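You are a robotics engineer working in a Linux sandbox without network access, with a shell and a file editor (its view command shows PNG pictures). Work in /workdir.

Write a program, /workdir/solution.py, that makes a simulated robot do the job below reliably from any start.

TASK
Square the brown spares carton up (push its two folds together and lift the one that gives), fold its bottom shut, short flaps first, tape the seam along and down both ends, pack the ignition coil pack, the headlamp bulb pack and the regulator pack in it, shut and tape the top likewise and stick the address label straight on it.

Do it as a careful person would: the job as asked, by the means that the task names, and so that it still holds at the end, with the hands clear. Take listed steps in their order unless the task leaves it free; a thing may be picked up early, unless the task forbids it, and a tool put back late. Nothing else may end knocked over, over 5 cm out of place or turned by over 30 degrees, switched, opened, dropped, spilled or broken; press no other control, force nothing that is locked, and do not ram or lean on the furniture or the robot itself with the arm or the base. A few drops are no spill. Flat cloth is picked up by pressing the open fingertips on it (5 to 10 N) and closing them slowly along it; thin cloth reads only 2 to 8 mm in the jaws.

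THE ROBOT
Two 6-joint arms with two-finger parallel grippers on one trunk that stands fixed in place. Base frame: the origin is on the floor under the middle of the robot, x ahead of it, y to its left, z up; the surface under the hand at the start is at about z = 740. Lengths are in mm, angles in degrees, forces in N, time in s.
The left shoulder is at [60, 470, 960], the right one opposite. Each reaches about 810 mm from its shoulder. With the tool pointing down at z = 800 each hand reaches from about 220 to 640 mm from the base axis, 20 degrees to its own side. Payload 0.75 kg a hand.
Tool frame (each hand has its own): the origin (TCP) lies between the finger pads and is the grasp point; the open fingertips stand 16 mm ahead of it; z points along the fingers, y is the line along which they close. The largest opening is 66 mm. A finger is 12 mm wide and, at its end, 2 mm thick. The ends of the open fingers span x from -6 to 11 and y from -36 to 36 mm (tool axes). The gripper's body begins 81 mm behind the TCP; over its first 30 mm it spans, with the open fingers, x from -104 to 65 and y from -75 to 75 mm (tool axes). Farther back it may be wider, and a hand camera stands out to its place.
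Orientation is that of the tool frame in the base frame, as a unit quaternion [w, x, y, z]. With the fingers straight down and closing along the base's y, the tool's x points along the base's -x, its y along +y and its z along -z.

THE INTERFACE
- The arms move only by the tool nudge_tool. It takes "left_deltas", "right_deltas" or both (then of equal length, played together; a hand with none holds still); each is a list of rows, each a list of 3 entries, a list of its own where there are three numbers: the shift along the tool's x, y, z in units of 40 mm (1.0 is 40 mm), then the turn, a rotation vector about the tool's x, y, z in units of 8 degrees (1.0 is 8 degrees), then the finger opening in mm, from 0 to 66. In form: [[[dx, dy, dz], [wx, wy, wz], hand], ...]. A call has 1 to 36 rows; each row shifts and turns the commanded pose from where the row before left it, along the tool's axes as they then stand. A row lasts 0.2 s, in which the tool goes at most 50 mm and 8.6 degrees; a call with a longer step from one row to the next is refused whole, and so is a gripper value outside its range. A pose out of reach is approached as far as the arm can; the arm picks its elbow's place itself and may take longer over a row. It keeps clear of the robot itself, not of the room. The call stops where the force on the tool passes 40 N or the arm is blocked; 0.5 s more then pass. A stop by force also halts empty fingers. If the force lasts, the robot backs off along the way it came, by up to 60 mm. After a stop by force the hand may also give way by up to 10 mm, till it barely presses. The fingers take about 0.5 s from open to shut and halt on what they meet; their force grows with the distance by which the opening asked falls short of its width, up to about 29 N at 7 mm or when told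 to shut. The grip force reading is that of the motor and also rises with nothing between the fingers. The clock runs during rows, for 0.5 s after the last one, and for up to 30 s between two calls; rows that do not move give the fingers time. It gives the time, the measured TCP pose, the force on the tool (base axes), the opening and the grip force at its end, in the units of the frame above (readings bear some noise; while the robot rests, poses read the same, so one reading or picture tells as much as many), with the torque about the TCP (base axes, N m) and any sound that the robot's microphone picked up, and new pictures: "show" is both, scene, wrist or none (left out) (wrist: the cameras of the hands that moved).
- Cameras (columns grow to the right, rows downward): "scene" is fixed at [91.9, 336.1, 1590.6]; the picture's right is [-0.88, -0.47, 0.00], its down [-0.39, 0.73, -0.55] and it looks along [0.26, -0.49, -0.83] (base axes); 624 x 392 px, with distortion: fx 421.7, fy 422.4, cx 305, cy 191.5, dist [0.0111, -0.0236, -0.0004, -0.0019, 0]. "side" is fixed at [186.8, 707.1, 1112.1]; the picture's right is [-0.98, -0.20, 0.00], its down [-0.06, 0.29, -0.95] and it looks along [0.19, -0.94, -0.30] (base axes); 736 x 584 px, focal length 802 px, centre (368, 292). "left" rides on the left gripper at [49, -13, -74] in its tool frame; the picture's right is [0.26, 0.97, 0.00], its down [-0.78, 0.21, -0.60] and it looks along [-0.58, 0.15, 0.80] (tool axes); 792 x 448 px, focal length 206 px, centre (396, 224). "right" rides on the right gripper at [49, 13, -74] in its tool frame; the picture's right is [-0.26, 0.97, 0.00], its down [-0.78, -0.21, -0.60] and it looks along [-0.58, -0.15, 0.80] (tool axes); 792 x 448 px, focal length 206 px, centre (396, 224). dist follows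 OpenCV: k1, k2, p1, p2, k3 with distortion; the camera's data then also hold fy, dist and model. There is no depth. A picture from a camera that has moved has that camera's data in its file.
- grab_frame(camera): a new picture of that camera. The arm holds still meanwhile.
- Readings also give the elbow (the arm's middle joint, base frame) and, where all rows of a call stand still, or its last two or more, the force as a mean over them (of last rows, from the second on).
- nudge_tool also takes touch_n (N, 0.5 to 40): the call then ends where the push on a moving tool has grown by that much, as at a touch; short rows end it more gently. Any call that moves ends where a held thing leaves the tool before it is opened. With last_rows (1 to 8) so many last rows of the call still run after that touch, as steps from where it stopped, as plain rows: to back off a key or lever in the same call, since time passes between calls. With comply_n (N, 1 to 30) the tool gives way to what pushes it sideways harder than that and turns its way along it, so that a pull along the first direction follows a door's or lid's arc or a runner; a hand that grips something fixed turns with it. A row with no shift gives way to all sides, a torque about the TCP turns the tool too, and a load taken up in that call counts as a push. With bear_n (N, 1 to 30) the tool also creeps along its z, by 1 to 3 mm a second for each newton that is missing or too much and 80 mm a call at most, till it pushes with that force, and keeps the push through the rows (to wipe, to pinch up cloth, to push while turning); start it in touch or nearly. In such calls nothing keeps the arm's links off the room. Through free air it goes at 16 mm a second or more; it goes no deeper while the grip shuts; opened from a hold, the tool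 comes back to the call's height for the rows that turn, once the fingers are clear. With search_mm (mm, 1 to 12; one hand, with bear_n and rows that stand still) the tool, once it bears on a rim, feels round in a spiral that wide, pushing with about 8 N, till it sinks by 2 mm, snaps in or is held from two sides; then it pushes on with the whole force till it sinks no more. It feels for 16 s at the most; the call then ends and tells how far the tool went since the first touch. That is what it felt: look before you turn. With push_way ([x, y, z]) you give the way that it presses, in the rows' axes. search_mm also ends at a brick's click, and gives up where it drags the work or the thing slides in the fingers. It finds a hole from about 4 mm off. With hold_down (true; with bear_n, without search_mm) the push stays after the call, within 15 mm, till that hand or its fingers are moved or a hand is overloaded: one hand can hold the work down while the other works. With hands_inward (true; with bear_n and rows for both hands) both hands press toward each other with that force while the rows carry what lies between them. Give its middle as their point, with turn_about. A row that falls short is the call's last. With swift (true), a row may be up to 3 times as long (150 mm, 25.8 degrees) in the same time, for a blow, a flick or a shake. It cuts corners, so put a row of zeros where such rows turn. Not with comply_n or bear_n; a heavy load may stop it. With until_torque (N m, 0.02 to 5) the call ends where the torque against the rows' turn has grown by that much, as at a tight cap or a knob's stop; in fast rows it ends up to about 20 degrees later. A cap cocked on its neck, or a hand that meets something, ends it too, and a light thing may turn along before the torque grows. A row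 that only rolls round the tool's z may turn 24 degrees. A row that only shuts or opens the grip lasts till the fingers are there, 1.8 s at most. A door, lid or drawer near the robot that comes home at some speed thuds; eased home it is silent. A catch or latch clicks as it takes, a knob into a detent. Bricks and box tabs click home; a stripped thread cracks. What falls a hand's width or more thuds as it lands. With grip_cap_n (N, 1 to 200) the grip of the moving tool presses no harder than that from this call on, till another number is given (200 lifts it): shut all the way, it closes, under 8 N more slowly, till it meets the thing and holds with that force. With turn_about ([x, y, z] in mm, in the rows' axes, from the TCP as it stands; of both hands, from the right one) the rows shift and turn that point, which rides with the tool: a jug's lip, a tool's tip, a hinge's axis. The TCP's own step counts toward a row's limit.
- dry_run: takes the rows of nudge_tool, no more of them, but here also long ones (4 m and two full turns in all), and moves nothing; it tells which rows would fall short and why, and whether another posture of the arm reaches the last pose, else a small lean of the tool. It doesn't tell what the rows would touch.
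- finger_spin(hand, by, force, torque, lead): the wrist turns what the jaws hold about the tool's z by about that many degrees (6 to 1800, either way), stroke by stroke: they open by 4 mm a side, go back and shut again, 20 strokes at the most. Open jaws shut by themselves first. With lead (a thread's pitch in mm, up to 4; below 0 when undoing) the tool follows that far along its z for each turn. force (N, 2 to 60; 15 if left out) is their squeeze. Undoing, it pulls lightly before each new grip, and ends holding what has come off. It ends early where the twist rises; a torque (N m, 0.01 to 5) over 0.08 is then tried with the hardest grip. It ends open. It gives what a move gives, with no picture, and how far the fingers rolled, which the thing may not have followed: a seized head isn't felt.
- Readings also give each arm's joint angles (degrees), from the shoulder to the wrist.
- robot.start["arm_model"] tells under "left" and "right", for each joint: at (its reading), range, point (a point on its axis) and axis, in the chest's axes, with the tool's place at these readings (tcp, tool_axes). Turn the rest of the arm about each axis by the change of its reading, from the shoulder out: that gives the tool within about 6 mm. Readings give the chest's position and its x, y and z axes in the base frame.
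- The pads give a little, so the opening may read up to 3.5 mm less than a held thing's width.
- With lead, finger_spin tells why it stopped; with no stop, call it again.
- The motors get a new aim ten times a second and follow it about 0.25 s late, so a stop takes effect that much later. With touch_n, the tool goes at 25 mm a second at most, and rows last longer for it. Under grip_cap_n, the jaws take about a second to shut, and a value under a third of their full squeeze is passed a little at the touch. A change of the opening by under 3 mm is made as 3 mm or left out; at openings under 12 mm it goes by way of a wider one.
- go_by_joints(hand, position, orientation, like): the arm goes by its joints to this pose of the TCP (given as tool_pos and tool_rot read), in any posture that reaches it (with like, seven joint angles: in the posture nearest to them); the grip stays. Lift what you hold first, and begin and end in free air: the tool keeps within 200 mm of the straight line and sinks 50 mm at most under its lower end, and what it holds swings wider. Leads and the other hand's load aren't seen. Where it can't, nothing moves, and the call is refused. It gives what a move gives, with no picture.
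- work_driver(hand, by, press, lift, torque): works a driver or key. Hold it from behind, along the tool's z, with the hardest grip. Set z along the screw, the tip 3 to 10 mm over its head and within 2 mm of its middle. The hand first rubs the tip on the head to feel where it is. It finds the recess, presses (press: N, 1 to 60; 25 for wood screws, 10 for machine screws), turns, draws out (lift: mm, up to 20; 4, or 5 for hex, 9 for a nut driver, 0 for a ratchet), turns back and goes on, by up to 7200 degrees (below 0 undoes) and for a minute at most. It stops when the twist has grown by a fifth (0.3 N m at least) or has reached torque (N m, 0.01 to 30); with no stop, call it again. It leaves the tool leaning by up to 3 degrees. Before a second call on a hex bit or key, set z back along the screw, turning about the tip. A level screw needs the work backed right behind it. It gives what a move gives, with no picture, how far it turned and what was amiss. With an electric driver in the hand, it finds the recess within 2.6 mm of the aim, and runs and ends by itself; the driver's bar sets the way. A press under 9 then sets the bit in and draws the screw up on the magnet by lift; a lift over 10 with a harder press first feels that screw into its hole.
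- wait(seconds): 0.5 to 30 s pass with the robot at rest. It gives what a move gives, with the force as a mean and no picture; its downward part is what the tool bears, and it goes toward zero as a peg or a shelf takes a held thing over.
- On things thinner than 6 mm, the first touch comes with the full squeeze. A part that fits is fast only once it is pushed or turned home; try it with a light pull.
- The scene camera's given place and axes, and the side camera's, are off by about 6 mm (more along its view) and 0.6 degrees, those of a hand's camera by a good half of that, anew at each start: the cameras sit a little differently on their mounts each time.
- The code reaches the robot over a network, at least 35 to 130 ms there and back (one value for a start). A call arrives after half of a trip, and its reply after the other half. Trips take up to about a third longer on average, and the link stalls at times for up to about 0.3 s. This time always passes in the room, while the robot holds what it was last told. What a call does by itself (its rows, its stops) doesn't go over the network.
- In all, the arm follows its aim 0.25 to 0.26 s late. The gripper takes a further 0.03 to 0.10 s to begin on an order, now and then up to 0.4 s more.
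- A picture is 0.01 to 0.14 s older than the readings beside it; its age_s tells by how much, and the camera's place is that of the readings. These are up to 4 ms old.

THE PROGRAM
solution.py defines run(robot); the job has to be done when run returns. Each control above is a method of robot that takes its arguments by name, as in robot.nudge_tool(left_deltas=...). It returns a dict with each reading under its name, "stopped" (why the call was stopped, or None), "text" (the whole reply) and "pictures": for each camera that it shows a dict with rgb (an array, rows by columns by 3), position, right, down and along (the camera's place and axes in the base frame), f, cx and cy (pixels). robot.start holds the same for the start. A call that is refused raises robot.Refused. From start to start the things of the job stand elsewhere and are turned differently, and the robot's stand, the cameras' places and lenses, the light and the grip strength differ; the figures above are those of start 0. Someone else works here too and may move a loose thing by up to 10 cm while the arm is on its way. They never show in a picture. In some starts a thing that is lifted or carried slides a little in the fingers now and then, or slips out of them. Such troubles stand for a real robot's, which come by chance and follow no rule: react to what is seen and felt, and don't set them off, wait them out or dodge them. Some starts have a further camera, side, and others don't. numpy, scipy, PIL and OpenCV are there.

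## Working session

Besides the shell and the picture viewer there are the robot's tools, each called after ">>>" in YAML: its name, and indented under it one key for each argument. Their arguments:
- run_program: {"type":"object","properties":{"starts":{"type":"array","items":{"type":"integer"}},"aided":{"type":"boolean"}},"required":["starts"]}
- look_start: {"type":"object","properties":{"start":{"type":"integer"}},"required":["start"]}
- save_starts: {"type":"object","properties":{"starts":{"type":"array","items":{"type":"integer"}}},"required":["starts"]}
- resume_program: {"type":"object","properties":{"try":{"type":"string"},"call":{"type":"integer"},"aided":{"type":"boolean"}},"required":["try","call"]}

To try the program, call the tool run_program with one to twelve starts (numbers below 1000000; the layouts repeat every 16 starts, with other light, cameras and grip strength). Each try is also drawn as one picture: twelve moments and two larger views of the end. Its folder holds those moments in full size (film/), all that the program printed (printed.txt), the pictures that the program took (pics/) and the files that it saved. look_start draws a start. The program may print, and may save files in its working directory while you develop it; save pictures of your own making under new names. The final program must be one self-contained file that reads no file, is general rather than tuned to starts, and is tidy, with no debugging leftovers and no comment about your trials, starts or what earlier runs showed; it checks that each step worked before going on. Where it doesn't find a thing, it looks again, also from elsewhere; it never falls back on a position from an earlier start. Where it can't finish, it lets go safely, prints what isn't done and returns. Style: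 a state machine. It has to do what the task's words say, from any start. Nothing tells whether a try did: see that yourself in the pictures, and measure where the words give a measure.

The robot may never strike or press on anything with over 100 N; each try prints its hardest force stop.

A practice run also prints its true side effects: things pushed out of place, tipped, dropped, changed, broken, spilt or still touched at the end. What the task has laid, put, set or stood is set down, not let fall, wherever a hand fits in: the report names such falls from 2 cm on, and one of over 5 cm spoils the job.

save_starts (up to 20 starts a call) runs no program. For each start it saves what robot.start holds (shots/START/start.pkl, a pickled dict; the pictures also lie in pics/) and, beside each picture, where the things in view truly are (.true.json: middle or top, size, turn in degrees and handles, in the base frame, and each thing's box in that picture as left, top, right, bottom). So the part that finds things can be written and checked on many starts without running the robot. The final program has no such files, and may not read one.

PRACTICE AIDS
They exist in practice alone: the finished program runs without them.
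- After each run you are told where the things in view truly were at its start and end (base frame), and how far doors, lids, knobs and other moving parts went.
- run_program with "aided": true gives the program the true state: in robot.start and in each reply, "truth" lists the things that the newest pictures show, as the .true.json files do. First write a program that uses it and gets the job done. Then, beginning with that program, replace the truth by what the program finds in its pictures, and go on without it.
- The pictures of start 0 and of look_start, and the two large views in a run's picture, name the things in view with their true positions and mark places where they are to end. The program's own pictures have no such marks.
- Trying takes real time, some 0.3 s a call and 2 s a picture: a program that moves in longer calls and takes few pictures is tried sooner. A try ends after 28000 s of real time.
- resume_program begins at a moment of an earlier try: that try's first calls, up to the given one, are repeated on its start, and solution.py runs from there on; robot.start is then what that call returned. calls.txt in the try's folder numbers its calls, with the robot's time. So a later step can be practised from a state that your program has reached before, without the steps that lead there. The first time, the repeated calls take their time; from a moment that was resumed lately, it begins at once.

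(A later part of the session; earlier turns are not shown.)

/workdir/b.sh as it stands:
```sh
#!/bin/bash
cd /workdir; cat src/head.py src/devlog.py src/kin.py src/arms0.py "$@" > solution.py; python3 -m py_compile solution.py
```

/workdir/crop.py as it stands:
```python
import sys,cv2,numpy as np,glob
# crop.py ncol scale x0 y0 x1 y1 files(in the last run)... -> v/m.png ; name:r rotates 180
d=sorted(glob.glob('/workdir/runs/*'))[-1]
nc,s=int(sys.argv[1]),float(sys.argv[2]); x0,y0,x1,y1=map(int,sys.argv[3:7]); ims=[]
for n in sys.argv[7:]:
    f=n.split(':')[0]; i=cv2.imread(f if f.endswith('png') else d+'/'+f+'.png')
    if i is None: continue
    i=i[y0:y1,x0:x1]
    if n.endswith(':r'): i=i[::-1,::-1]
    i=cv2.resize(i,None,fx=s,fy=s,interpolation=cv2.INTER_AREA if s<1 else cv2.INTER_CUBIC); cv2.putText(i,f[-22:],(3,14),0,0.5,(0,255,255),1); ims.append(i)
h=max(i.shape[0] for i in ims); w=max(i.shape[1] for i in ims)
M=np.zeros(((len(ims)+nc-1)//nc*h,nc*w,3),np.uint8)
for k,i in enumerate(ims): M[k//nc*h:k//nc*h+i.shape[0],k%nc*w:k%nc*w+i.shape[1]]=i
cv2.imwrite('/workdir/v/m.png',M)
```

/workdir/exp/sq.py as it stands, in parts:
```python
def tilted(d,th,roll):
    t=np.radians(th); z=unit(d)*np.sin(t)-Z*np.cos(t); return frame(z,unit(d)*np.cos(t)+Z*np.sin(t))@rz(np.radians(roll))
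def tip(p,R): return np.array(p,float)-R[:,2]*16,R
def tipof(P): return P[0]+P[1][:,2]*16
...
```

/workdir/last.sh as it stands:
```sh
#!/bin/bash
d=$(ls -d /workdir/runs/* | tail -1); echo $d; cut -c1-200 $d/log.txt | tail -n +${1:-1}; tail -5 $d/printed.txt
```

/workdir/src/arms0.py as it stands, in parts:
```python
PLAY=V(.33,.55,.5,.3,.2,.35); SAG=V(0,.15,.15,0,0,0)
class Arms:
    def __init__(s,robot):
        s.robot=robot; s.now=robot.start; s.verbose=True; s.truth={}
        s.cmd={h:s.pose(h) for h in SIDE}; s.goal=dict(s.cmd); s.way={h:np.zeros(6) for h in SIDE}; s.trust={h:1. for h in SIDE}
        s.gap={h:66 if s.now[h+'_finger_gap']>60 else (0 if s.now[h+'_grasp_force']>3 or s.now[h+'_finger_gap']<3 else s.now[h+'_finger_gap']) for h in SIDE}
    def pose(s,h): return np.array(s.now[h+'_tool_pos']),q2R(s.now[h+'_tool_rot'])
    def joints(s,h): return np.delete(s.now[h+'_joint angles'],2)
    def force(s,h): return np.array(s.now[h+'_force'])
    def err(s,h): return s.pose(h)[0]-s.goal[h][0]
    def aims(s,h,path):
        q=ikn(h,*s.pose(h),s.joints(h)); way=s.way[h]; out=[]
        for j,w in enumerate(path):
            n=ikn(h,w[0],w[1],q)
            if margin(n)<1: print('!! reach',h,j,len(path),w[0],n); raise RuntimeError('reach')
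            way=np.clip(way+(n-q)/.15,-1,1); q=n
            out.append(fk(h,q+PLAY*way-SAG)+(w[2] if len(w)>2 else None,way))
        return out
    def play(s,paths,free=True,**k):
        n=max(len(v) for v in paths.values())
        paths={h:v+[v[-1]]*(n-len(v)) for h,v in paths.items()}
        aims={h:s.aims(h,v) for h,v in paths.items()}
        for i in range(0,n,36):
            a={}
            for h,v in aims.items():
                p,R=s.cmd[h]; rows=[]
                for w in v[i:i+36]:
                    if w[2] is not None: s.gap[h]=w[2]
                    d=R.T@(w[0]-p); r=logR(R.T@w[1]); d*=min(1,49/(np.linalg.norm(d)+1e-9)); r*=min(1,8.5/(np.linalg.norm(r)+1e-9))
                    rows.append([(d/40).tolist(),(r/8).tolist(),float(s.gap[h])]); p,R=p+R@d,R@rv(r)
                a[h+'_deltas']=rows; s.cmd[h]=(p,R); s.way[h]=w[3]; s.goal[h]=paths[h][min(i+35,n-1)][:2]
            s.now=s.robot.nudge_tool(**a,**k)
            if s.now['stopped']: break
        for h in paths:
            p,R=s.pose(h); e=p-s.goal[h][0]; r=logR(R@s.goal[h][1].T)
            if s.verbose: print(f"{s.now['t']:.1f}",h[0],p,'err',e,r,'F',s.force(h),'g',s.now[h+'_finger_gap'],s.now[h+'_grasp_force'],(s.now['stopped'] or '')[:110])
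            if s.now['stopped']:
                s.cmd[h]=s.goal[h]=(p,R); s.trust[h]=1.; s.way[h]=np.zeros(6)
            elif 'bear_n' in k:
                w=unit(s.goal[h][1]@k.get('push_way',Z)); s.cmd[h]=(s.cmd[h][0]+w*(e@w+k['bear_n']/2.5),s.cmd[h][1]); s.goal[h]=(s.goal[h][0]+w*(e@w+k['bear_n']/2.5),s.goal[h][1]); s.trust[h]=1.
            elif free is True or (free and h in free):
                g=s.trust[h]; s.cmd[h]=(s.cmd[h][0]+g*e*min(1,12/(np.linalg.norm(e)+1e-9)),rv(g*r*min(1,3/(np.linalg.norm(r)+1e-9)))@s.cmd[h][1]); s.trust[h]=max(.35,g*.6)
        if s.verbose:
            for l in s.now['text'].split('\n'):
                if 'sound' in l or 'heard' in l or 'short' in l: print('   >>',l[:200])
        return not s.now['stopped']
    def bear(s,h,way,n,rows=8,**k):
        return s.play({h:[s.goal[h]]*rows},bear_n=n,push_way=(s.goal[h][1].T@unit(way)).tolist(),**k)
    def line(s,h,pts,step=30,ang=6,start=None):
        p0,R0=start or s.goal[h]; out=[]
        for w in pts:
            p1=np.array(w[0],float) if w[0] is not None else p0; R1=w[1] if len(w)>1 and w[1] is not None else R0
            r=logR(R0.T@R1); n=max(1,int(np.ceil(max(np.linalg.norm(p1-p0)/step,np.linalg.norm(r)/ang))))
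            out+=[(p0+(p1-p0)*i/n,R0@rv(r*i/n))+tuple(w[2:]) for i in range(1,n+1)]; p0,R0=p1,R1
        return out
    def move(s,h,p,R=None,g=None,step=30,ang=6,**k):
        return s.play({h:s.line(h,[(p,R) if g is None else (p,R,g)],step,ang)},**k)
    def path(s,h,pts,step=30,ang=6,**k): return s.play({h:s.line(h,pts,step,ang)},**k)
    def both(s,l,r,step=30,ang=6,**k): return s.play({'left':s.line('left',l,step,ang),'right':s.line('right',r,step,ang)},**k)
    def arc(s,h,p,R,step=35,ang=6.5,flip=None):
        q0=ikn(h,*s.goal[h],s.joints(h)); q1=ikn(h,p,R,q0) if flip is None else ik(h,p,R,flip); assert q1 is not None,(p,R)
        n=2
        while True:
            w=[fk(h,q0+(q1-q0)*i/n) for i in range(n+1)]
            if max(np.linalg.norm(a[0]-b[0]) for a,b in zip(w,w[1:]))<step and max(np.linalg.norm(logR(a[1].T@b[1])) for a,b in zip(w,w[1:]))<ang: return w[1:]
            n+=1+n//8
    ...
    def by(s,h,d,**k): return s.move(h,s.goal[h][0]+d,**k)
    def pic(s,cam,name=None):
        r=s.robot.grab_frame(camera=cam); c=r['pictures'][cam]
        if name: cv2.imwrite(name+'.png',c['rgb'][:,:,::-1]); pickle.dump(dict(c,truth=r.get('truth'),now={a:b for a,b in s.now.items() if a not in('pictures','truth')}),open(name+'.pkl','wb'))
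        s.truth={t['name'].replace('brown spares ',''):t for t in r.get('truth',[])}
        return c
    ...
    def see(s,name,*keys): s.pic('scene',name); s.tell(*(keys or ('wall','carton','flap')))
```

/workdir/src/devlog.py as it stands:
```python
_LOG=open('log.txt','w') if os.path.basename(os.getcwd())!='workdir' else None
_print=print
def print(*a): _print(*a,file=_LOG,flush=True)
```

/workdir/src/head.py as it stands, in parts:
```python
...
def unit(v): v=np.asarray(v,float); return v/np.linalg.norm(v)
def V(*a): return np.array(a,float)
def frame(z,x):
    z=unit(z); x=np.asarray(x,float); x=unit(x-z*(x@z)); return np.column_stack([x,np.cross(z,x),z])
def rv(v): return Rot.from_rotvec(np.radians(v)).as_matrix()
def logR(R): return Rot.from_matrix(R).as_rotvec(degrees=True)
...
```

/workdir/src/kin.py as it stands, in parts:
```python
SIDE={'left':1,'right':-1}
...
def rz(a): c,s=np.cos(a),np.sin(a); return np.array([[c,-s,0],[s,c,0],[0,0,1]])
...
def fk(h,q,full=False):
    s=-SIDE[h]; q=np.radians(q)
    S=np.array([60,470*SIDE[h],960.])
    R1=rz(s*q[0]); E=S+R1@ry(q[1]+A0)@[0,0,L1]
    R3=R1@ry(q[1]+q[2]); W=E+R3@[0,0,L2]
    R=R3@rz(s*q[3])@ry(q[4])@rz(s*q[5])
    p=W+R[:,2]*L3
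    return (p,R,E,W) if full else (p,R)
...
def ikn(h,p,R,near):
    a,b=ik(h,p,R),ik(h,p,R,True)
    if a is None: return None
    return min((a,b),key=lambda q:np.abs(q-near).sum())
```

```bash
cd /workdir && cat >> src/kin.py <<'E'
STIFF=V(105,265,220,45,45,12)
def jac(h,q):
    p,R=fk(h,q); cols=[]
    for d in np.eye(6)*.01:
        a,B=fk(h,q+d); cols.append(np.r_[(a-p)/1000/np.radians(.01),logR(B@R.T)/.01])
    return np.array(cols).T
E
python3 - <<'E'
s=open('/workdir/src/arms0.py').read()
s=s.replace("s.trust={h:1. for h in SIDE}","s.trust={h:1. for h in SIDE}; s.push={h:np.zeros(6) for h in SIDE}")
s=s.replace("""            out.append(fk(h,q+PLAY*way-SAG)+(w[2] if len(w)>2 else None,way))""","""            f=w[3] if len(w)>3 else s.push[h]; bend=np.degrees(jac(h,q).T@f/STIFF) if f.any() else 0
            out.append(fk(h,q+PLAY*way-SAG+bend)+(w[2] if len(w)>2 else None,way,f))""")
s=s.replace("s.way[h]=w[3];","s.way[h]=w[3]; s.push[h]=w[4];")
s=s.replace("s.trust[h]=1.; s.way[h]=np.zeros(6)","s.trust[h]=1.; s.way[h]=np.zeros(6); s.push[h]=np.zeros(6)")
a=s.index("    def line(");b=s.index("    def move(")
s=s[:a]+'''    def line(s,h,pts,step=30,ang=6,start=None):
        p0,R0=start or s.goal[h]; f0=s.push[h]; out=[]
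        for w in pts:
            p1,R1,g,f1=(tuple(w)+(None,)*3)[:4]
            p1=p0 if p1 is None else np.array(p1,float); R1=R0 if R1 is None else R1; f1=f0 if f1 is None else np.r_[f1,np.zeros(6-len(f1))]
            r=logR(R0.T@R1); n=max(1,int(np.ceil(max(np.linalg.norm(p1-p0)/step,np.linalg.norm(r)/ang,np.linalg.norm(f1-f0)/1.5))))
            out+=[(p0+(p1-p0)*i/n,R0@rv(r*i/n),g,f0+(f1-f0)*i/n) for i in range(1,n+1)]; p0,R0,f0=p1,R1,f1
        return out
    def felt(s,h):
        q=s.joints(h); q=ikn(h,*s.pose(h),q); d=ikn(h,*s.cmd[h],q)+SAG-PLAY*s.way[h]-q
        return np.linalg.lstsq(jac(h,q)[:3].T/STIFF[:,None],np.radians(d),rcond=None)[0]
'''+s[b:]
s=s.replace("'F',s.force(h),","'F',s.force(h),'est',s.felt(h),")
open('/workdir/src/arms0.py','w').write(s)
E
cat > exp/e1.py <<'E'
O=np.zeros(3)
def opened(A): return A.truth['carton left wall']['now'] if 'carton left wall' in A.truth else 180-A.truth['carton back wall']['now']
def run(robot):
    A=Arms(robot); A.pic('scene'); t=A.truth['carton']; c=V(*t['centre'][:2],740); u=rz(np.radians(t['yaw']))@X
    tl,tr,zr=(26,12,1) if os.getcwd().endswith('start0') else (26,30,8)
    Lf=c-u*110; Rf=c+u*260; RL=tilted(u,tl,90); RR=tilted(-u,tr,-90)
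    A.play({'left':[w+(0,) for w in A.arc('left',*tip(Lf-u*12+Z*60,RL),flip=False)],'right':[w+(0,) for w in A.arc('right',*tip(Rf+u*15+Z*60,RR),flip=False)]})
    A.both([tip(Lf-u*12+Z*14,RL)],[tip(Rf+u*15+Z*14,RR)],step=15)
    A.both([tip(Lf-u*12+Z*2,RL)+(None,-Z*5)],[tip(Rf+u*15+Z*2,RR)+(None,-Z*5)],step=3,free=False)
    tab=[tipof(A.pose(h))[2]-740 for h in SIDE]; print('table',tab)
    A.both([tip(Lf-u*12+Z*tab[0],RL)+(None,-Z*1),tip(Lf+u*3+Z*tab[0],RL)],[tip(Rf+u*15+Z*(tab[1]+zr),RR)+(None,O),tip(Rf+Z*(tab[1]+zr),RR)],step=3,free=False)
    A.both([(None,None,None,u*5-Z)],[(None,None,None,-u*5)],free=False); A.see('s0','wall','carton')
    A.by('right',Z*25,step=3,free=False); A.see('s1','wall','carton')
    for n in (8,11,14,17,20,23):
        if opened(A)>4: break
        A.both([(None,None,None,u*n-Z)],[(None,None,None,-u*n)],free=False); A.see(f's{n}','wall','carton')
    A.pic('right','r');A.pic('left','l')
E
./b.sh exp/sq.py exp/e1.py
```

```text
(no output)
```

>>> run_program:
  starts: [0,16]
  aided: true

```text
start 0: the program ran to its end; ended at 18 s after 23 calls; force stops 0; side effects: pk carton is still touched; pk carton back is still touched; pk carton left is still touched; picture: runs/017_start0/film.png
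truly, at the start (base frame, mm): brown spares carton middle [387.0, -150.0, 742.0], turned -90.0 degrees; ignition coil pack middle [332.0, 198.0, 770.0], turned -90.0 degrees; brown spares carton inside top [342.0, -150.0, 818.0], turned -90.0 degrees; headlamp bulb pack middle [287.0, 90.0, 771.0], turned -90.0 degrees; regulator pack middle [377.0, 90.0, 767.0], turned -90.0 degrees; address label middle [506.0, 120.0, 815.0], turned -90.0 degrees; small goods board middle [332.0, 130.0, 744.0], turned -90.0 degrees; label feeder middle [532.0, 120.0, 777.0], turned -90.0 degrees; brown spares carton left bottom flap middle [302.0, -115.0, 748.0], turned to 0.0 degrees (shut 90.0, open 0.0); brown spares carton front bottom flap middle [298.0, -150.0, 742.0], turned to 0.0 degrees (shut 90.0, open 0.0); brown spares carton left wall middle [387.0, -115.0, 748.0], turned to 2.0 degrees (shut 90.0, open 0.0); brown spares carton left top flap middle [472.0, -115.0, 748.0], turned to 0.0 degrees (shut 90.0, open 0.0); brown spares carton back bottom flap middle [298.0, -300.0, 751.0], turned to 0.0 degrees (shut 90.0, open 0.0); brown spares carton back wall middle [387.0, -300.0, 751.0], turned to 178.0 degrees (shut 90.0, open 0.0); brown spares carton front top flap middle [476.0, -150.0, 742.0], turned to 0.0 degrees (shut 90.0, open 0.0); brown spares carton back top flap middle [476.0, -300.0, 751.0], turned to 0.0 degrees (shut 90.0, open 0.0)
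truly, at the end (base frame, mm): brown spares carton middle [388.0, -149.0, 749.0], turned -91.0 degrees; ignition coil pack middle [332.0, 198.0, 770.0], turned -90.0 degrees; brown spares carton inside top [344.0, -144.0, 826.0], turned -91.0 degrees; headlamp bulb pack middle [287.0, 90.0, 771.0], turned -90.0 degrees; regulator pack middle [377.0, 90.0, 767.0], turned -90.0 degrees; address label middle [506.0, 120.0, 815.0], turned -90.0 degrees; brown spares carton right wall middle [385.0, -334.0, 763.0], turned to 2.0 degrees (shut 90.0, open 0.0); brown spares carton left wall middle [389.0, -114.0, 753.0], turned to 2.0 degrees (shut 90.0, open 0.0); brown spares carton left top flap middle [474.0, -116.0, 753.0], turned to 0.0 degrees (shut 90.0, open 0.0); brown spares carton back wall middle [385.0, -298.0, 768.0], turned to 178.0 degrees (shut 90.0, open 0.0); brown spares carton right bottom flap middle [300.0, -332.0, 763.0], turned to -0.0 degrees (shut 90.0, open 0.0); brown spares carton right top flap middle [470.0, -336.0, 763.0], turned to -0.0 degrees (shut 90.0, open 0.0); brown spares carton left bottom flap middle [304.0, -112.0, 753.0], turned to 0.0 degrees (shut 90.0, open 0.0); red tape gun middle [417.0, -550.0, 769.0], turned 10.0 degrees; brown spares carton front top flap middle [477.0, -151.0, 749.0], turned to 0.0 degrees (shut 90.0, open 0.0); brown spares carton back bottom flap middle [297.0, -296.0, 768.0], turned to 0.0 degrees (shut 90.0, open 0.0)
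truly, parts that move: brown spares carton left bottom flap turns from 90 (shut) to 0 (open) degrees: 0 at the start, 0 to 0 on the way, 0 at the end; brown spares carton front bottom flap turns from 90 (shut) to 0 (open) degrees: 0 at the start, 0 to 0 on the way, 0 at the end; brown spares carton left wall turns from 90 (shut) to 0 (open) degrees: 2 at the start, 2 to 2 on the way, 2 at the end; brown spares carton left top flap turns from 90 (shut) to 0 (open) degrees: 0 at the start, 0 to 0 on the way, 0 at the end; brown spares carton back bottom flap turns from 90 (shut) to 0 (open) degrees: 0 at the start, 0 to 0 on the way, 0 at the end; brown spares carton back wall turns from 90 (shut) to 0 (open) degrees: 178 at the start, 178 to 178 on the way, 178 at the end; brown spares carton front top flap turns from 90 (shut) to 0 (open) degrees: 0 at the start, 0 to 0 on the way, 0 at the end; brown spares carton back top flap turns from 90 (shut) to 0 (open) degrees: 0 at the start, 0 to 0 on the way, 0 at the end

start 16: the program ran to its end; ended at 19 s after 23 calls; force stops 0; side effects: pk carton left is still touched; picture: runs/017_start16/film.png
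truly, at the start (base frame, mm): brown spares carton middle [387.0, -150.0, 742.0], turned -90.0 degrees; ignition coil pack middle [332.0, 198.0, 770.0], turned -90.0 degrees; brown spares carton inside top [342.0, -150.0, 818.0], turned -90.0 degrees; headlamp bulb pack middle [287.0, 90.0, 771.0], turned -90.0 degrees; regulator pack middle [377.0, 90.0, 767.0], turned -90.0 degrees; address label middle [506.0, 120.0, 815.0], turned -90.0 degrees; brown spares carton back wall middle [387.0, -300.0, 751.0], turned to 178.0 degrees (shut 90.0, open 0.0); brown spares carton left wall middle [387.0, -115.0, 748.0], turned to 2.0 degrees (shut 90.0, open 0.0); brown spares carton front bottom flap middle [298.0, -150.0, 742.0], turned to 0.0 degrees (shut 90.0, open 0.0); brown spares carton left bottom flap middle [302.0, -115.0, 748.0], turned to 0.0 degrees (shut 90.0, open 0.0); brown spares carton back bottom flap middle [298.0, -300.0, 751.0], turned to 0.0 degrees (shut 90.0, open 0.0); brown spares carton front top flap middle [476.0, -150.0, 742.0], turned to 0.0 degrees (shut 90.0, open 0.0); brown spares carton left top flap middle [472.0, -115.0, 748.0], turned to 0.0 degrees (shut 90.0, open 0.0); brown spares carton back top flap middle [476.0, -300.0, 751.0], turned to 0.0 degrees (shut 90.0, open 0.0); small goods board middle [332.0, 130.0, 744.0], turned -90.0 degrees; label feeder middle [532.0, 120.0, 777.0], turned -90.0 degrees
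truly, at the end (base frame, mm): brown spares carton middle [377.0, -183.0, 745.0], turned -85.0 degrees; ignition coil pack middle [332.0, 198.0, 770.0], turned -90.0 degrees; brown spares carton inside top [333.0, -189.0, 822.0], turned -85.0 degrees; headlamp bulb pack middle [287.0, 90.0, 771.0], turned -90.0 degrees; regulator pack middle [377.0, 90.0, 767.0], turned -90.0 degrees; address label middle [506.0, 120.0, 815.0], turned -90.0 degrees; brown spares carton back wall middle [391.0, -332.0, 750.0], turned to 178.0 degrees (shut 90.0, open 0.0); brown spares carton left wall middle [374.0, -148.0, 753.0], turned to 2.0 degrees (shut 90.0, open 0.0); brown spares carton back bottom flap middle [302.0, -340.0, 750.0], turned to 0.0 degrees (shut 90.0, open 0.0); brown spares carton left top flap middle [459.0, -140.0, 753.0], turned to 0.0 degrees (shut 90.0, open 0.0); brown spares carton left bottom flap middle [289.0, -155.0, 753.0], turned to 0.0 degrees (shut 90.0, open 0.0); brown spares carton back top flap middle [479.0, -324.0, 750.0], turned to 0.0 degrees (shut 90.0, open 0.0); brown spares carton front top flap middle [466.0, -175.0, 745.0], turned to 0.0 degrees (shut 90.0, open 0.0); brown spares carton front bottom flap middle [289.0, -191.0, 745.0], turned to 0.0 degrees (shut 90.0, open 0.0); red tape gun middle [424.0, -550.0, 769.0], turned 10.0 degrees; small goods board middle [332.0, 130.0, 744.0], turned -90.0 degrees
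truly, parts that move: brown spares carton back wall turns from 90 (shut) to 0 (open) degrees: 178 at the start, 178 to 178 on the way, 178 at the end; brown spares carton left wall turns from 90 (shut) to 0 (open) degrees: 2 at the start, 2 to 2 on the way, 2 at the end; brown spares carton front bottom flap turns from 90 (shut) to 0 (open) degrees: 0 at the start, 0 to 0 on the way, 0 at the end; brown spares carton left bottom flap turns from 90 (shut) to 0 (open) degrees: 0 at the start, 0 to 0 on the way, 0 at the end; brown spares carton back bottom flap turns from 90 (shut) to 0 (open) degrees: 0 at the start, 0 to 0 on the way, 0 at the end; brown spares carton front top flap turns from 90 (shut) to 0 (open) degrees: 0 at the start, 0 to 0 on the way, 0 at the end; brown spares carton left top flap turns from 90 (shut) to 0 (open) degrees: 0 at the start, 0 to 0 on the way, 0 at the end; brown spares carton back top flap turns from 90 (shut) to 0 (open) degrees: 0 at the start, 0 to 0 on the way, 0 at the end
```

```bash
cd /workdir && for d in runs/017*; do echo $d; tail -n +5 $d/log.txt | cut -c1-170; done
```

```text
runs/017_start0
5.8 l [385.1 -21.2 753.3] err [-1.9 -0.2 -3.1] [ 0.3  0.6 -0.5] F [-9.5 11.7  9.5] est [ 1.7 -1.5 -5.1] g 0.0 21.4 
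5.8 r [ 386.6 -427.4  757.1] err [-0.4  0.9 -0.6] [-0.1  0.1  0.5] F [-7.7 -1.4 14.7] est [ 0.  -0.5 -3.5] g 0.0 22.6 
table [np.float64(-1.1216873976203487), np.float64(1.4458472630483357)]
8.2 l [391.7 -33.9 753.5] err [4.7 2.1 0.2] [0.2 0.1 0.1] F [-8.1 14.4  6.1] est [ 0.9 -3.9 -3.4] g 0.0 21.4 
8.2 r [ 390.3 -417.6  758.6] err [ 3.3 -4.3  0.5] [ 0.1 -0.2 -0.5] F [-5.7 -3.5  0.8] est [ 0.7  3.  -3.8] g 0.0 22.4 
9.6 l [392.4 -34.1 753.4] err [5.4 1.9 0.1] [0.1 0.2 0.5] F [ 8.  -1.4  0.7] est [ 0.5 -8.2 -2.9] g 0.0 20.8 
9.6 r [ 390.8 -417.9  758.2] err [ 3.8 -4.6  0.1] [ 0.1 -0.5 -0.9] F [ 3.9 -8.4 -3. ] est [-1.   7.3 -1.4] g 0.0 22.3 
   TRUTH back wall:178; carton:[388.0, -149.0, 742.0] yaw -90.0 tilt 0 [740.0, 744.0]; left wall:2
12.0 r [ 386.6 -416.1  781.3] err [-0.4 -2.8 -1.8] [-0.1  0.4 -0.1] F [ 3.  -6.9 -5.4] est [0.7 6.7 1.3] g 0.0 23.1 
   TRUTH back wall:178; carton:[387.0, -150.0, 749.0] yaw -90.0 tilt 3 [740.0, 757.0]; left wall:2
13.1 l [393.2 -34.9 753.6] err [6.2 1.1 0.3] [-0.2 -0.3  0.7] F [ 6.7  1.6 -0.3] est [-1.6 -7.8 -0.5] g 0.0 21.2 
13.1 r [ 387.5 -416.4  782. ] err [ 0.5 -3.1 -1.1] [-0.1  0.2 -0.4] F [  6.2 -10.2  -3. ] est [0.3 9.9 0.5] g 0.0 22.6 
   TRUTH back wall:178; carton:[387.0, -150.0, 749.0] yaw -90.0 tilt 4 [740.0, 757.0]; left wall:2
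14.1 l [393.1 -34.7 753.6] err [6.1 1.3 0.3] [-0.2 -0.4  0.1] F [-0.6 12.5 -0.4] est [ -1.2 -11.3  -1. ] g 0.0 21.3 
14.1 r [ 387.4 -416.1  782.1] err [ 0.4 -2.8 -1. ] [ 0.1  0.3 -0.7] F [  6.3 -11.9  -5.2] est [ 0.7 12.6 -0.5] g 0.0 22.6 
   TRUTH back wall:178; carton:[387.0, -150.0, 749.0] yaw -90.0 tilt 4 [740.0, 757.0]; left wall:2
15.1 l [393.  -34.6 753.6] err [6.  1.4 0.3] [-0.2 -0.2  0.7] F [ 1.9 12.  -0.1] est [ -1.3 -14.1  -0.8] g 0.0 21.2 
15.1 r [ 387.2 -416.   782.2] err [ 0.2 -2.7 -0.9] [ 0.2  0.3 -0.7] F [  3.2 -14.5  -3.2] est [ 0.7 15.3 -1. ] g 0.0 22.3 
   TRUTH back wall:178; carton:[387.0, -150.0, 749.0] yaw -90.0 tilt 4 [740.0, 758.0]; left wall:2
16.1 l [393.2 -34.7 753.6] err [6.2 1.3 0.3] [-0.3 -0.2  0.7] F [-3.2 20.1  1.7] est [ -1.4 -16.7  -0.8] g 0.0 21.5 
16.1 r [ 386.1 -415.8  782.4] err [-0.9 -2.5 -0.7] [ 0.2  0.6 -0.4] F [  4.5 -15.7  -3.2] est [ 2.1 18.7 -2.7] g 0.0 22.7 
   TRUTH back wall:178; carton:[387.0, -149.0, 749.0] yaw -91.0 tilt 4 [740.0, 758.0]; left wall:2
17.2 l [394.8 -34.9 753.7] err [7.8 1.1 0.4] [-0.3 -0.5  0.7] F [-6.7 26.2  1.6] est [ -2.2 -19.2   0.1] g 0.0 21.4 
17.2 r [ 385.9 -415.8  782.4] err [-1.1 -2.5 -0.7] [ 0.2  0.6 -0.4] F [  2.9 -18.6  -3.6] est [ 2.1 21.7 -2.7] g 0.0 22.6 
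   TRUTH back wall:178; carton:[388.0, -149.0, 749.0] yaw -91.0 tilt 4 [740.0, 758.0]; left wall:2
18.2 l [395.5 -34.9 753.8] err [8.5 1.1 0.5] [-0.5 -0.5  0.7] F [-3.3 26.2  1.2] est [ -2.2 -22.1  -0.1] g 0.0 21.3 
18.2 r [ 385.2 -415.5  782.5] err [-1.8 -2.2 -0.6] [ 0.2  0.9 -0.6] F [  0.9 -21.1  -1.2] est [ 2.8 24.7 -3.5] g 0.0 22.5 
   TRUTH back wall:178; carton:[388.0, -149.0, 749.0] yaw -91.0 tilt 4 [740.0, 758.0]; left wall:2
runs/017_start16
5.6 l [388.4 -19.9 753.2] err [ 1.4  1.1 -3.2] [ 0.1 -0.3 -0.2] F [-5.8  7.8  7.3] est [-1.5  1.7 -1.9] g 0.0 24.4 
5.6 r [ 397.4 -436.   764.3] err [10.4 -3.   8.4] [-0.5 -1.9 -0.5] F [-14.4   0.7  31.6] est [ -1.6   2.9 -14.2] g 0.0 24.1 
table [np.float64(-1.1955380097500665), np.float64(10.389206049961786)]
8.3 l [390.2 -34.8 753.5] err [3.2 1.2 0.3] [ 0.1 -0.4 -0. ] F [-7.9 12.2  4.7] est [-0.5 -1.  -1. ] g 0.0 24.2 
8.3 r [ 389.1 -421.3  770. ] err [ 2.1 -3.3 -2.2] [-0.1 -0.2 -0.1] F [ 5.7 -4.5 -5. ] est [-0.5  1.4  0.5] g 0.0 24.0 
9.7 l [381.6 -42.7 754.2] err [-5.4 -6.7  1. ] [-0.5 -0.2 -0.3] F [-2.6  5.7  3. ] est [-0.1 -0.7  1. ] g 0.0 24.2 
9.7 r [ 386.9 -410.8  772.8] err [-0.1  7.2  0.6] [0.9 0.6 0.1] F [ 5.9 -1.4 -5.4] est [-1.3 -0.4  0.4] g 0.0 24.0 
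   TRUTH back wall:178; carton:[384.0, -158.0, 742.0] yaw -89.0 tilt 0 [740.0, 743.0]; left wall:2
12.2 r [ 383.3 -410.8  795.1] err [-3.7  7.2 -2.1] [0.7 1.  1. ] F [ 3.2  0.4 -6.5] est [ 0.9 -0.2  3.2] g 0.0 23.9 
   TRUTH back wall:178; carton:[384.0, -159.0, 742.0] yaw -89.0 tilt 0 [740.0, 743.0]; left wall:2
13.2 l [382.8 -43.8 754.5] err [-4.2 -7.8  1.3] [-0.8 -0.6 -0.2] F [ 0.3  0.1 -1. ] est [-1.8 -1.1  2.8] g 0.0 24.1 
13.2 r [ 384.4 -409.7  797.4] err [-2.6  8.3  0.2] [0.9 0.5 0.6] F [ 6.9 -2.4 -6.2] est [-1.   1.9  1.8] g 0.0 24.5 
   TRUTH back wall:178; carton:[384.0, -160.0, 742.0] yaw -89.0 tilt 0 [740.0, 743.0]; left wall:2
14.3 l [380.5 -48.  756.8] err [ -6.5 -12.    3.6] [-1.1 -1.  -0.8] F [-2.9  3.  -3.8] est [-1.3 -3.2  2.4] g 0.0 24.3 
14.3 r [ 382.4 -405.8  798.4] err [-4.6 12.2  1.2] [1.3 1.3 1. ] F [-1.7 -0.5 -5.6] est [1.  3.3 0.2] g 0.0 24.6 
   TRUTH back wall:178; carton:[384.0, -163.0, 742.0] yaw -89.0 tilt 0 [740.0, 744.0]; left wall:2
15.3 l [378.  -53.1 758.9] err [ -9.  -17.1   5.7] [-1.9 -1.3 -1. ] F [ 2.7 -4.5 -2.8] est [-2.  -1.9  3.3] g 0.0 23.7 
15.3 r [ 383.2 -402.1  799.4] err [-3.8 15.9  2.2] [1.7 0.8 1.6] F [ 3.8 -1.7 -4.5] est [-1.   3.1  0.7] g 0.0 24.3 
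   TRUTH back wall:178; carton:[383.0, -168.0, 743.0] yaw -88.0 tilt 1 [740.0, 746.0]; left wall:2
16.4 l [373.9 -57.5 759.9] err [-13.1 -21.5   6.7] [-2.4 -1.  -0.9] F [ 0.7  1.  -4.5] est [-1.7 -2.3  3.7] g 0.0 24.1 
16.4 r [ 381.  -397.5  800.6] err [-6.  20.5  3.4] [2.2 1.5 1.8] F [-2.3 -0.4 -4.7] est [ 0.3  3.8 -0.3] g 0.0 24.4 
   TRUTH back wall:178; carton:[381.0, -173.0, 744.0] yaw -87.0 tilt 1 [740.0, 747.0]; left wall:2
17.4 l [369.8 -62.6 761.4] err [-17.2 -26.6   8.2] [-3.1 -1.1 -0.7] F [ 5.5 -8.  -6.6] est [-2.6 -0.3  5.5] g 0.0 24.6 
17.4 r [ 380.4 -394.   801.8] err [-6.6 24.   4.6] [2.5 1.5 2.3] F [ 0.6 -0.8 -3.6] est [ 0.   4.5 -0.7] g 0.0 24.0 
   TRUTH back wall:178; carton:[379.0, -178.0, 744.0] yaw -86.0 tilt 1 [740.0, 749.0]; left wall:2
18.5 l [366.4 -66.4 762.8] err [-20.6 -30.4   9.6] [-3.7 -1.3 -1.5] F [ 2.9 -2.9 -5.9] est [-2.3 -0.8  5.2] g 0.0 24.3 
18.5 r [ 378.9 -389.1  803.1] err [-8.1 28.9  5.9] [3.2 1.8 2.9] F [ 0.  -0.2 -2.4] est [ 0.3  4.5 -2.3] g 0.0 23.7 
   TRUTH back wall:178; carton:[377.0, -183.0, 745.0] yaw -85.0 tilt 2 [740.0, 750.0]; left wall:2
```

```bash
cd /workdir
cat > exp/e1.py <<'E'
O=np.zeros(3)
def opened(A): return A.truth['carton left wall']['now'] if 'carton left wall' in A.truth else 180-A.truth['carton back wall']['now']
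def run(robot):
    A=Arms(robot); A.pic('scene'); t=A.truth['carton']; c=V(*t['centre'][:2],740); u=rz(np.radians(t['yaw']))@X
    zl,zr=(2.5,9.5)
    Lf=c-u*110; Rf=c+u*260; RL=tilted(u,17,90); RR=tilted(-u,17,-90)
    ol=RL@V(0,33*np.sign(RL[:,1]@-u),16); orr=RR@V(0,33*np.sign(RR[:,1]@u),16)
    L=lambda p,F=None:(p-ol,RL,None,F); R=lambda p,F=None:(p-orr,RR,None,F)
    A.play({'left':A.arc('left',Lf-u*12+Z*60-ol,RL,flip=False),'right':A.arc('right',Rf+u*15+Z*60-orr,RR,flip=False)})
    A.both([L(Lf-u*12+Z*14)],[R(Rf+u*15+Z*14)],step=15)
    A.both([L(Lf-u*12+Z*2,-Z*5)],[R(Rf+u*15+Z*2,-Z*5)],step=3,free=False)
    tab=[(A.pose(h)[0]+o)[2]-740 for h,o in zip(SIDE,(ol,orr))]; print('table',tab)
    A.both([L(Lf-u*12+Z*(tab[0]+zl),O),L(Lf+Z*(tab[0]+zl))],[R(Rf+u*15+Z*(tab[1]+zr),O),R(Rf+Z*(tab[1]+zr))],step=3,free=False)
    A.both([(None,None,None,u*6)],[(None,None,None,-u*6)],free=False); A.see('s0','wall','carton')
    A.pic('right','r0');A.pic('left','l0'); A.verbose=False
    A.by('right',Z*25,step=3,free=False); A.see('s1','wall','carton')
    for n in (8,11,14,17,20,23,26):
        if opened(A)>4: break
        A.both([(None,None,None,u*n)],[(None,None,None,-u*n)],free=False); print(n,A.felt('left'),A.felt('right'),A.err('left'),A.err('right')); A.see(f's{n}','wall','carton')
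    A.pic('right','r');A.pic('left','l')
E
./b.sh exp/sq.py exp/e1.py
```

```text
(no output)
```

>>> run_program:
  starts: [0]
  aided: true

```text
start 0: the program ran to its end; ended at 17 s after 21 calls; force stops 0; side effects: pk carton is still touched; pk carton back is still touched; picture: runs/018_start0/film.png
truly, at the start (base frame, mm): brown spares carton middle [387.0, -150.0, 742.0], turned -90.0 degrees; ignition coil pack middle [332.0, 198.0, 770.0], turned -90.0 degrees; brown spares carton inside top [342.0, -150.0, 818.0], turned -90.0 degrees; headlamp bulb pack middle [287.0, 90.0, 771.0], turned -90.0 degrees; regulator pack middle [377.0, 90.0, 767.0], turned -90.0 degrees; address label middle [506.0, 120.0, 815.0], turned -90.0 degrees; small goods board middle [332.0, 130.0, 744.0], turned -90.0 degrees; label feeder middle [532.0, 120.0, 777.0], turned -90.0 degrees; brown spares carton left bottom flap middle [302.0, -115.0, 748.0], turned to 0.0 degrees (shut 90.0, open 0.0); brown spares carton front bottom flap middle [298.0, -150.0, 742.0], turned to 0.0 degrees (shut 90.0, open 0.0); brown spares carton left wall middle [387.0, -115.0, 748.0], turned to 2.0 degrees (shut 90.0, open 0.0); brown spares carton left top flap middle [472.0, -115.0, 748.0], turned to 0.0 degrees (shut 90.0, open 0.0); brown spares carton back bottom flap middle [298.0, -300.0, 751.0], turned to 0.0 degrees (shut 90.0, open 0.0); brown spares carton back wall middle [387.0, -300.0, 751.0], turned to 178.0 degrees (shut 90.0, open 0.0); brown spares carton front top flap middle [476.0, -150.0, 742.0], turned to 0.0 degrees (shut 90.0, open 0.0); brown spares carton back top flap middle [476.0, -300.0, 751.0], turned to 0.0 degrees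 (shut 90.0, open 0.0)
truly, at the end (base frame, mm): brown spares carton middle [388.0, -152.0, 743.0], turned -92.0 degrees; ignition coil pack middle [332.0, 198.0, 770.0], turned -90.0 degrees; brown spares carton inside top [343.0, -152.0, 820.0], turned -92.0 degrees; headlamp bulb pack middle [287.0, 90.0, 771.0], turned -90.0 degrees; regulator pack middle [377.0, 90.0, 767.0], turned -90.0 degrees; address label middle [506.0, 120.0, 815.0], turned -90.0 degrees; brown spares carton left wall middle [389.0, -116.0, 762.0], turned to 11.2 degrees (shut 90.0, open 0.0); brown spares carton back wall middle [384.0, -300.0, 775.0], turned to 168.8 degrees (shut 90.0, open 0.0); brown spares carton left top flap middle [474.0, -118.0, 763.0], turned to 0.0 degrees (shut 90.0, open 0.0); brown spares carton left bottom flap middle [304.0, -113.0, 762.0], turned to 0.0 degrees (shut 90.0, open 0.0); brown spares carton right bottom flap middle [298.0, -334.0, 756.0], turned to -0.0 degrees (shut 90.0, open 0.0); brown spares carton front top flap middle [477.0, -155.0, 744.0], turned to 0.0 degrees (shut 90.0, open 0.0); brown spares carton back bottom flap middle [295.0, -297.0, 775.0], turned to 0.0 degrees (shut 90.0, open 0.0); brown spares carton back top flap middle [473.0, -302.0, 776.0], turned to 0.0 degrees (shut 90.0, open 0.0); brown spares carton front bottom flap middle [300.0, -150.0, 743.0], turned to 0.0 degrees (shut 90.0, open 0.0); red tape gun middle [417.0, -550.0, 769.0], turned 10.0 degrees
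truly, parts that move: brown spares carton left bottom flap turns from 90 (shut) to 0 (open) degrees: 0 at the start, 0 to 0 on the way, 0 at the end; brown spares carton front bottom flap turns from 90 (shut) to 0 (open) degrees: 0 at the start, 0 to 0 on the way, 0 at the end; brown spares carton left wall turns from 90 (shut) to 0 (open) degrees: 2 at the start, 2 to 11.2 on the way, 11.2 at the end; brown spares carton left top flap turns from 90 (shut) to 0 (open) degrees: 0 at the start, 0 to 0 on the way, 0 at the end; brown spares carton back bottom flap turns from 90 (shut) to 0 (open) degrees: 0 at the start, 0 to 0 on the way, 0 at the end; brown spares carton back wall turns from 90 (shut) to 0 (open) degrees: 178 at the start, 168.8 to 178 on the way, 168.8 at the end; brown spares carton front top flap turns from 90 (shut) to 0 (open) degrees: 0 at the start, 0 to 0 on the way, 0 at the end; brown spares carton back top flap turns from 90 (shut) to 0 (open) degrees: 0 at the start, 0 to 0 on the way, 0 at the end
```

```bash
cd /workdir && ./last.sh 5; python3 crop.py 2 0.9 0 0 792 448 l0 r0 l r
```

```text
/workdir/runs/018_start0
5.8 l [385.4 -53.7 764.3] err [-1.6  1.2 -2.6] [ 0.7  0.7 -0.1] F [-11.7  15.3   9.6] est [ 2.2 -3.2 -6.1] g 66.0 0.0 
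5.8 r [ 386.3 -398.8  766.2] err [-0.7 -0.7 -0.7] [-0.1  0.1  0. ] F [-3.4 -0.2 13.7] est [ 0.2  0.5 -3.8] g 65.8 0.0 
table [np.float64(-0.6491423512588881), np.float64(1.2508576487412029)]
8.1 l [389.5 -67.3 766.9] err [ 2.5 -0.4  0.1] [0.2 0.  0.1] F [-10.2  17.2   3.3] est [ 1.2 -3.  -1.9] g 66.0 0.0 
8.1 r [ 391.3 -383.3  776.3] err [ 4.3 -0.2  0.6] [ 0.1 -0.6  0.3] F [-3.3 -1.2 -1.4] est [-1.3 -0.4 -1. ] g 66.0 0.1 
9.5 l [389.3 -68.8 764.9] err [ 2.3 -1.9 -1.9] [-0.2 -0.2 -0.1] F [10.6 -8.9 -2.5] est [-0.6 -5.2  1.2] g 66.0 0.3 
9.5 r [ 389.  -382.5  775.7] err [2.  0.6 0. ] [-0.1 -0.2  0.1] F [ 5.7 -4.9 -1.4] est [-0.8  5.5  1.2] g 66.0 0.2 
   TRUTH back wall:178; carton:[387.0, -149.0, 742.0] yaw -90.0 tilt 0 [740.0, 744.0]; left wall:2
   TRUTH back wall:178; carton:[387.0, -150.0, 749.0] yaw -90.0 tilt 4 [740.0, 758.0]; left wall:2
8 [-1.1 -5.4  2. ] [-1.2  6.2  3.8] [ 0.6 -2.9 -1.6] [-0.3  1.4 -1.5]
   TRUTH back wall:178; carton:[385.0, -150.0, 749.0] yaw -90.0 tilt 4 [740.0, 757.0]; left wall:2
11 [-0.6 -9.2  1.4] [0.9 9.8 0.4] [-0.2 -3.3 -0.8] [-2.   1.3 -1.3]
   TRUTH back wall:178; carton:[384.0, -150.0, 749.0] yaw -91.0 tilt 3 [741.0, 758.0]; left wall:2
14 [ -1.9 -10.5   2.2] [ 1.4 13.9 -0.3] [ 2.2 -4.2 -0.4] [-2.   0.3 -1.1]
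   TRUTH back wall:178; carton:[386.0, -151.0, 749.0] yaw -91.0 tilt 3 [741.0, 758.0]; left wall:2
17 [ -2.9 -12.7   1.9] [ 1.4 16.7 -1. ] [ 5.8 -4.7  1.3] [-1.8  0.4 -1. ]
   TRUTH back wall:169; carton:[388.0, -152.0, 744.0] yaw -92.0 tilt 1 [741.0, 747.0]; left wall:11
```

View /workdir/v/m.png

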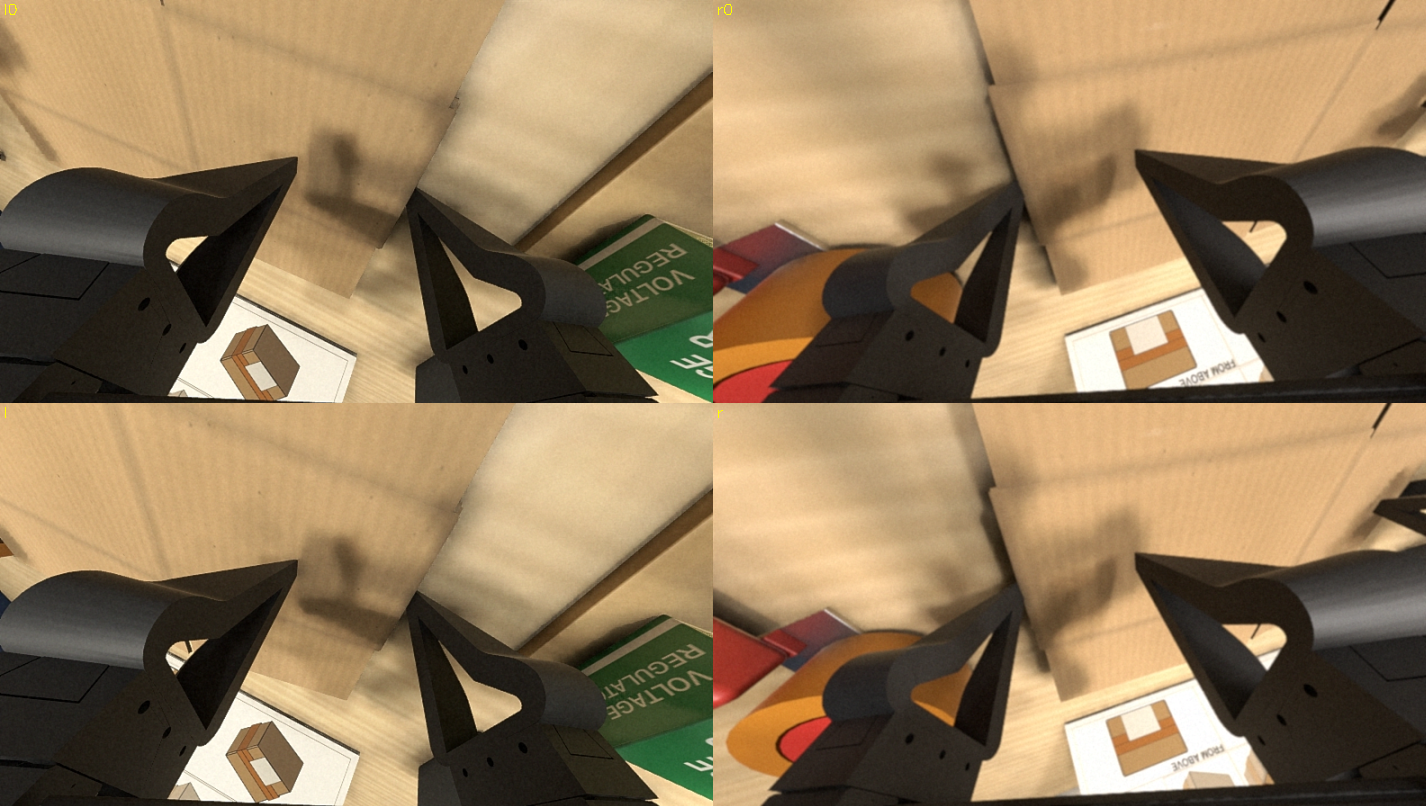

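```bash
cd /workdir && python3 - <<'E'
s=open('/workdir/src/arms0.py').read()
s=s.replace("    def pose(s,h):","""        s.mem={}; s.states={}
        if s.now['t']>0:
            import glob
            for f in sorted(glob.glob('/workdir/runs/*/states.pkl'))[::-1]:
                try: d=pickle.load(open(f,'rb'))
                except Exception: continue
                k=[k for k in d if abs(k[0]-s.now['t'])<1.5 and np.abs(np.array(k[1:])-(s.now['left_tool_pos']+s.now['right_tool_pos'])).max()<1.5]
                if k: s.__dict__.update(pickle.loads(d[min(k,key=lambda k:abs(k[0]-s.now['t']))])); print('resumed',f); break
            else: print('!! no saved state')
    def keep(s):
        s.states[(s.now['t'],*s.now['left_tool_pos'],*s.now['right_tool_pos'])]=pickle.dumps({k:getattr(s,k) for k in('cmd','goal','way','trust','push','gap','mem')}); pickle.dump(s.states,open('states.pkl','wb'))
    def pose(s,h):""",1)
s=s.replace("        return not s.now['stopped']\n    def bear","        s.keep(); return not s.now['stopped']\n    def bear")
s=s.replace("s.way[h]=np.zeros(6)\n        if s.verbose: print(f\"{s.now['t']:.1f} go\"","s.way[h]=np.zeros(6); s.keep()\n        if s.verbose: print(f\"{s.now['t']:.1f} go\"")
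open('/workdir/src/arms0.py','w').write(s)
E
cat > exp/sq.py <<'E'
O=np.zeros(3)
def tilted(d,th,roll):
    t=np.radians(th); z=unit(d)*np.sin(t)-Z*np.cos(t); return frame(z,unit(d)*np.cos(t)+Z*np.sin(t))@rz(np.radians(roll))
def tip(p,R): return np.array(p,float)-R[:,2]*16,R
def tipof(P): return P[0]+P[1][:,2]*16
def opened(A): return A.truth['carton left wall']['now'] if 'carton left wall' in A.truth else 180-A.truth['carton back wall']['now']
def outer(p,d,tilt,roll,g=66,F=None):
    R=tilted(d,tilt,roll); return (p-R@V(0,g/2*np.sign(R[:,1]@-d),16),R,g,F)
def square(A,over=95):
    A.pic('scene'); t=A.truth['carton']; c=V(*t['centre'][:2],740); u=rz(np.radians(t['yaw']))@X
    Lf=c-u*110; Rf=c+u*260; A.verbose=False
    L=lambda p,F=None,g=66,tilt=17:outer(p,u,tilt,90,g,F); R=lambda p,F=None,g=66,tilt=17:outer(p,-u,tilt,-90,g,F)
    A.play({'left':A.arc('left',*L(Lf-u*12+Z*60)[:2],flip=False),'right':A.arc('right',*R(Rf+u*15+Z*60)[:2],flip=False)})
    A.both([L(Lf-u*12+Z*14)],[R(Rf+u*15+Z*14)],step=15)
    A.both([L(Lf-u*12+Z*2,-Z*5)],[R(Rf+u*15+Z*2,-Z*5)],step=3,free=False)
    tab=[A.err(h)[2]+2 for h in SIDE]; Lf=Lf+Z*(tab[0]+2.5); Rf=Rf+Z*(tab[1]+9.5)
    A.both([L(Lf-u*12,O),L(Lf)],[R(Rf+u*15,O),R(Rf)],step=3,free=False)
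    A.both([L(Lf,u*6)],[R(Rf,-u*6)],free=False)
    A.by('right',Z*25,step=3,free=False)
    for n in (14,17,20,23,26):
        A.both([(None,None,None,u*n)],[(None,None,None,-u*n)],free=False); A.pic('scene'); print(n,opened(A))
        if opened(A)>4: break
    A.verbose=True
    def fold(th): t=np.radians(th); return Rf-Z*5+150*(u*(np.cos(t)-1)+Z*np.sin(t))
    A.both([L(Lf,u*4)],[R(fold(12),-u*4)],free=False); A.see('a','wall','carton')
    A.play({'left':[L(Lf-u*2*k,u*4,66*(1-k),17+7*k)[:3]+(np.r_[u*4,O],) for k in np.linspace(0,1,13)[1:]]},free=False); A.see('b','wall','carton')
    def sh(th): return np.clip((th-30)/50,0,1)
    for a,b in ((12,30),(30,60),(60,80),(80,over)):
        T=np.linspace(a,b,10)[1:]
        A.both([L(Lf-u*2+u*40*sh(t),u*3,0,24+12*sh(t)) for t in T],[R(fold(t)+u*40*sh(t),-u*3) for t in T],free=False); A.see(f's{b}','wall','carton'); A.pic('side',f'd{b}')
    A.both([(A.goal['left'][0]-u*10,None,None,O)],[(A.goal['right'][0]+u*40,None,None,O)],step=5,free=False); A.see('s5')
    A.both([(A.goal['left'][0]-u*30+Z*200,)],[(A.goal['right'][0]+u*60+Z*80,)]); A.see('s6'); A.pic('side','d6')
E
cat > exp/e1.py <<'E'
def run(robot):
    A=Arms(robot); square(A); robot.wait(seconds=10); A.see('s7')
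E
./b.sh exp/sq.py exp/e1.py
```

```text
(no output)
```

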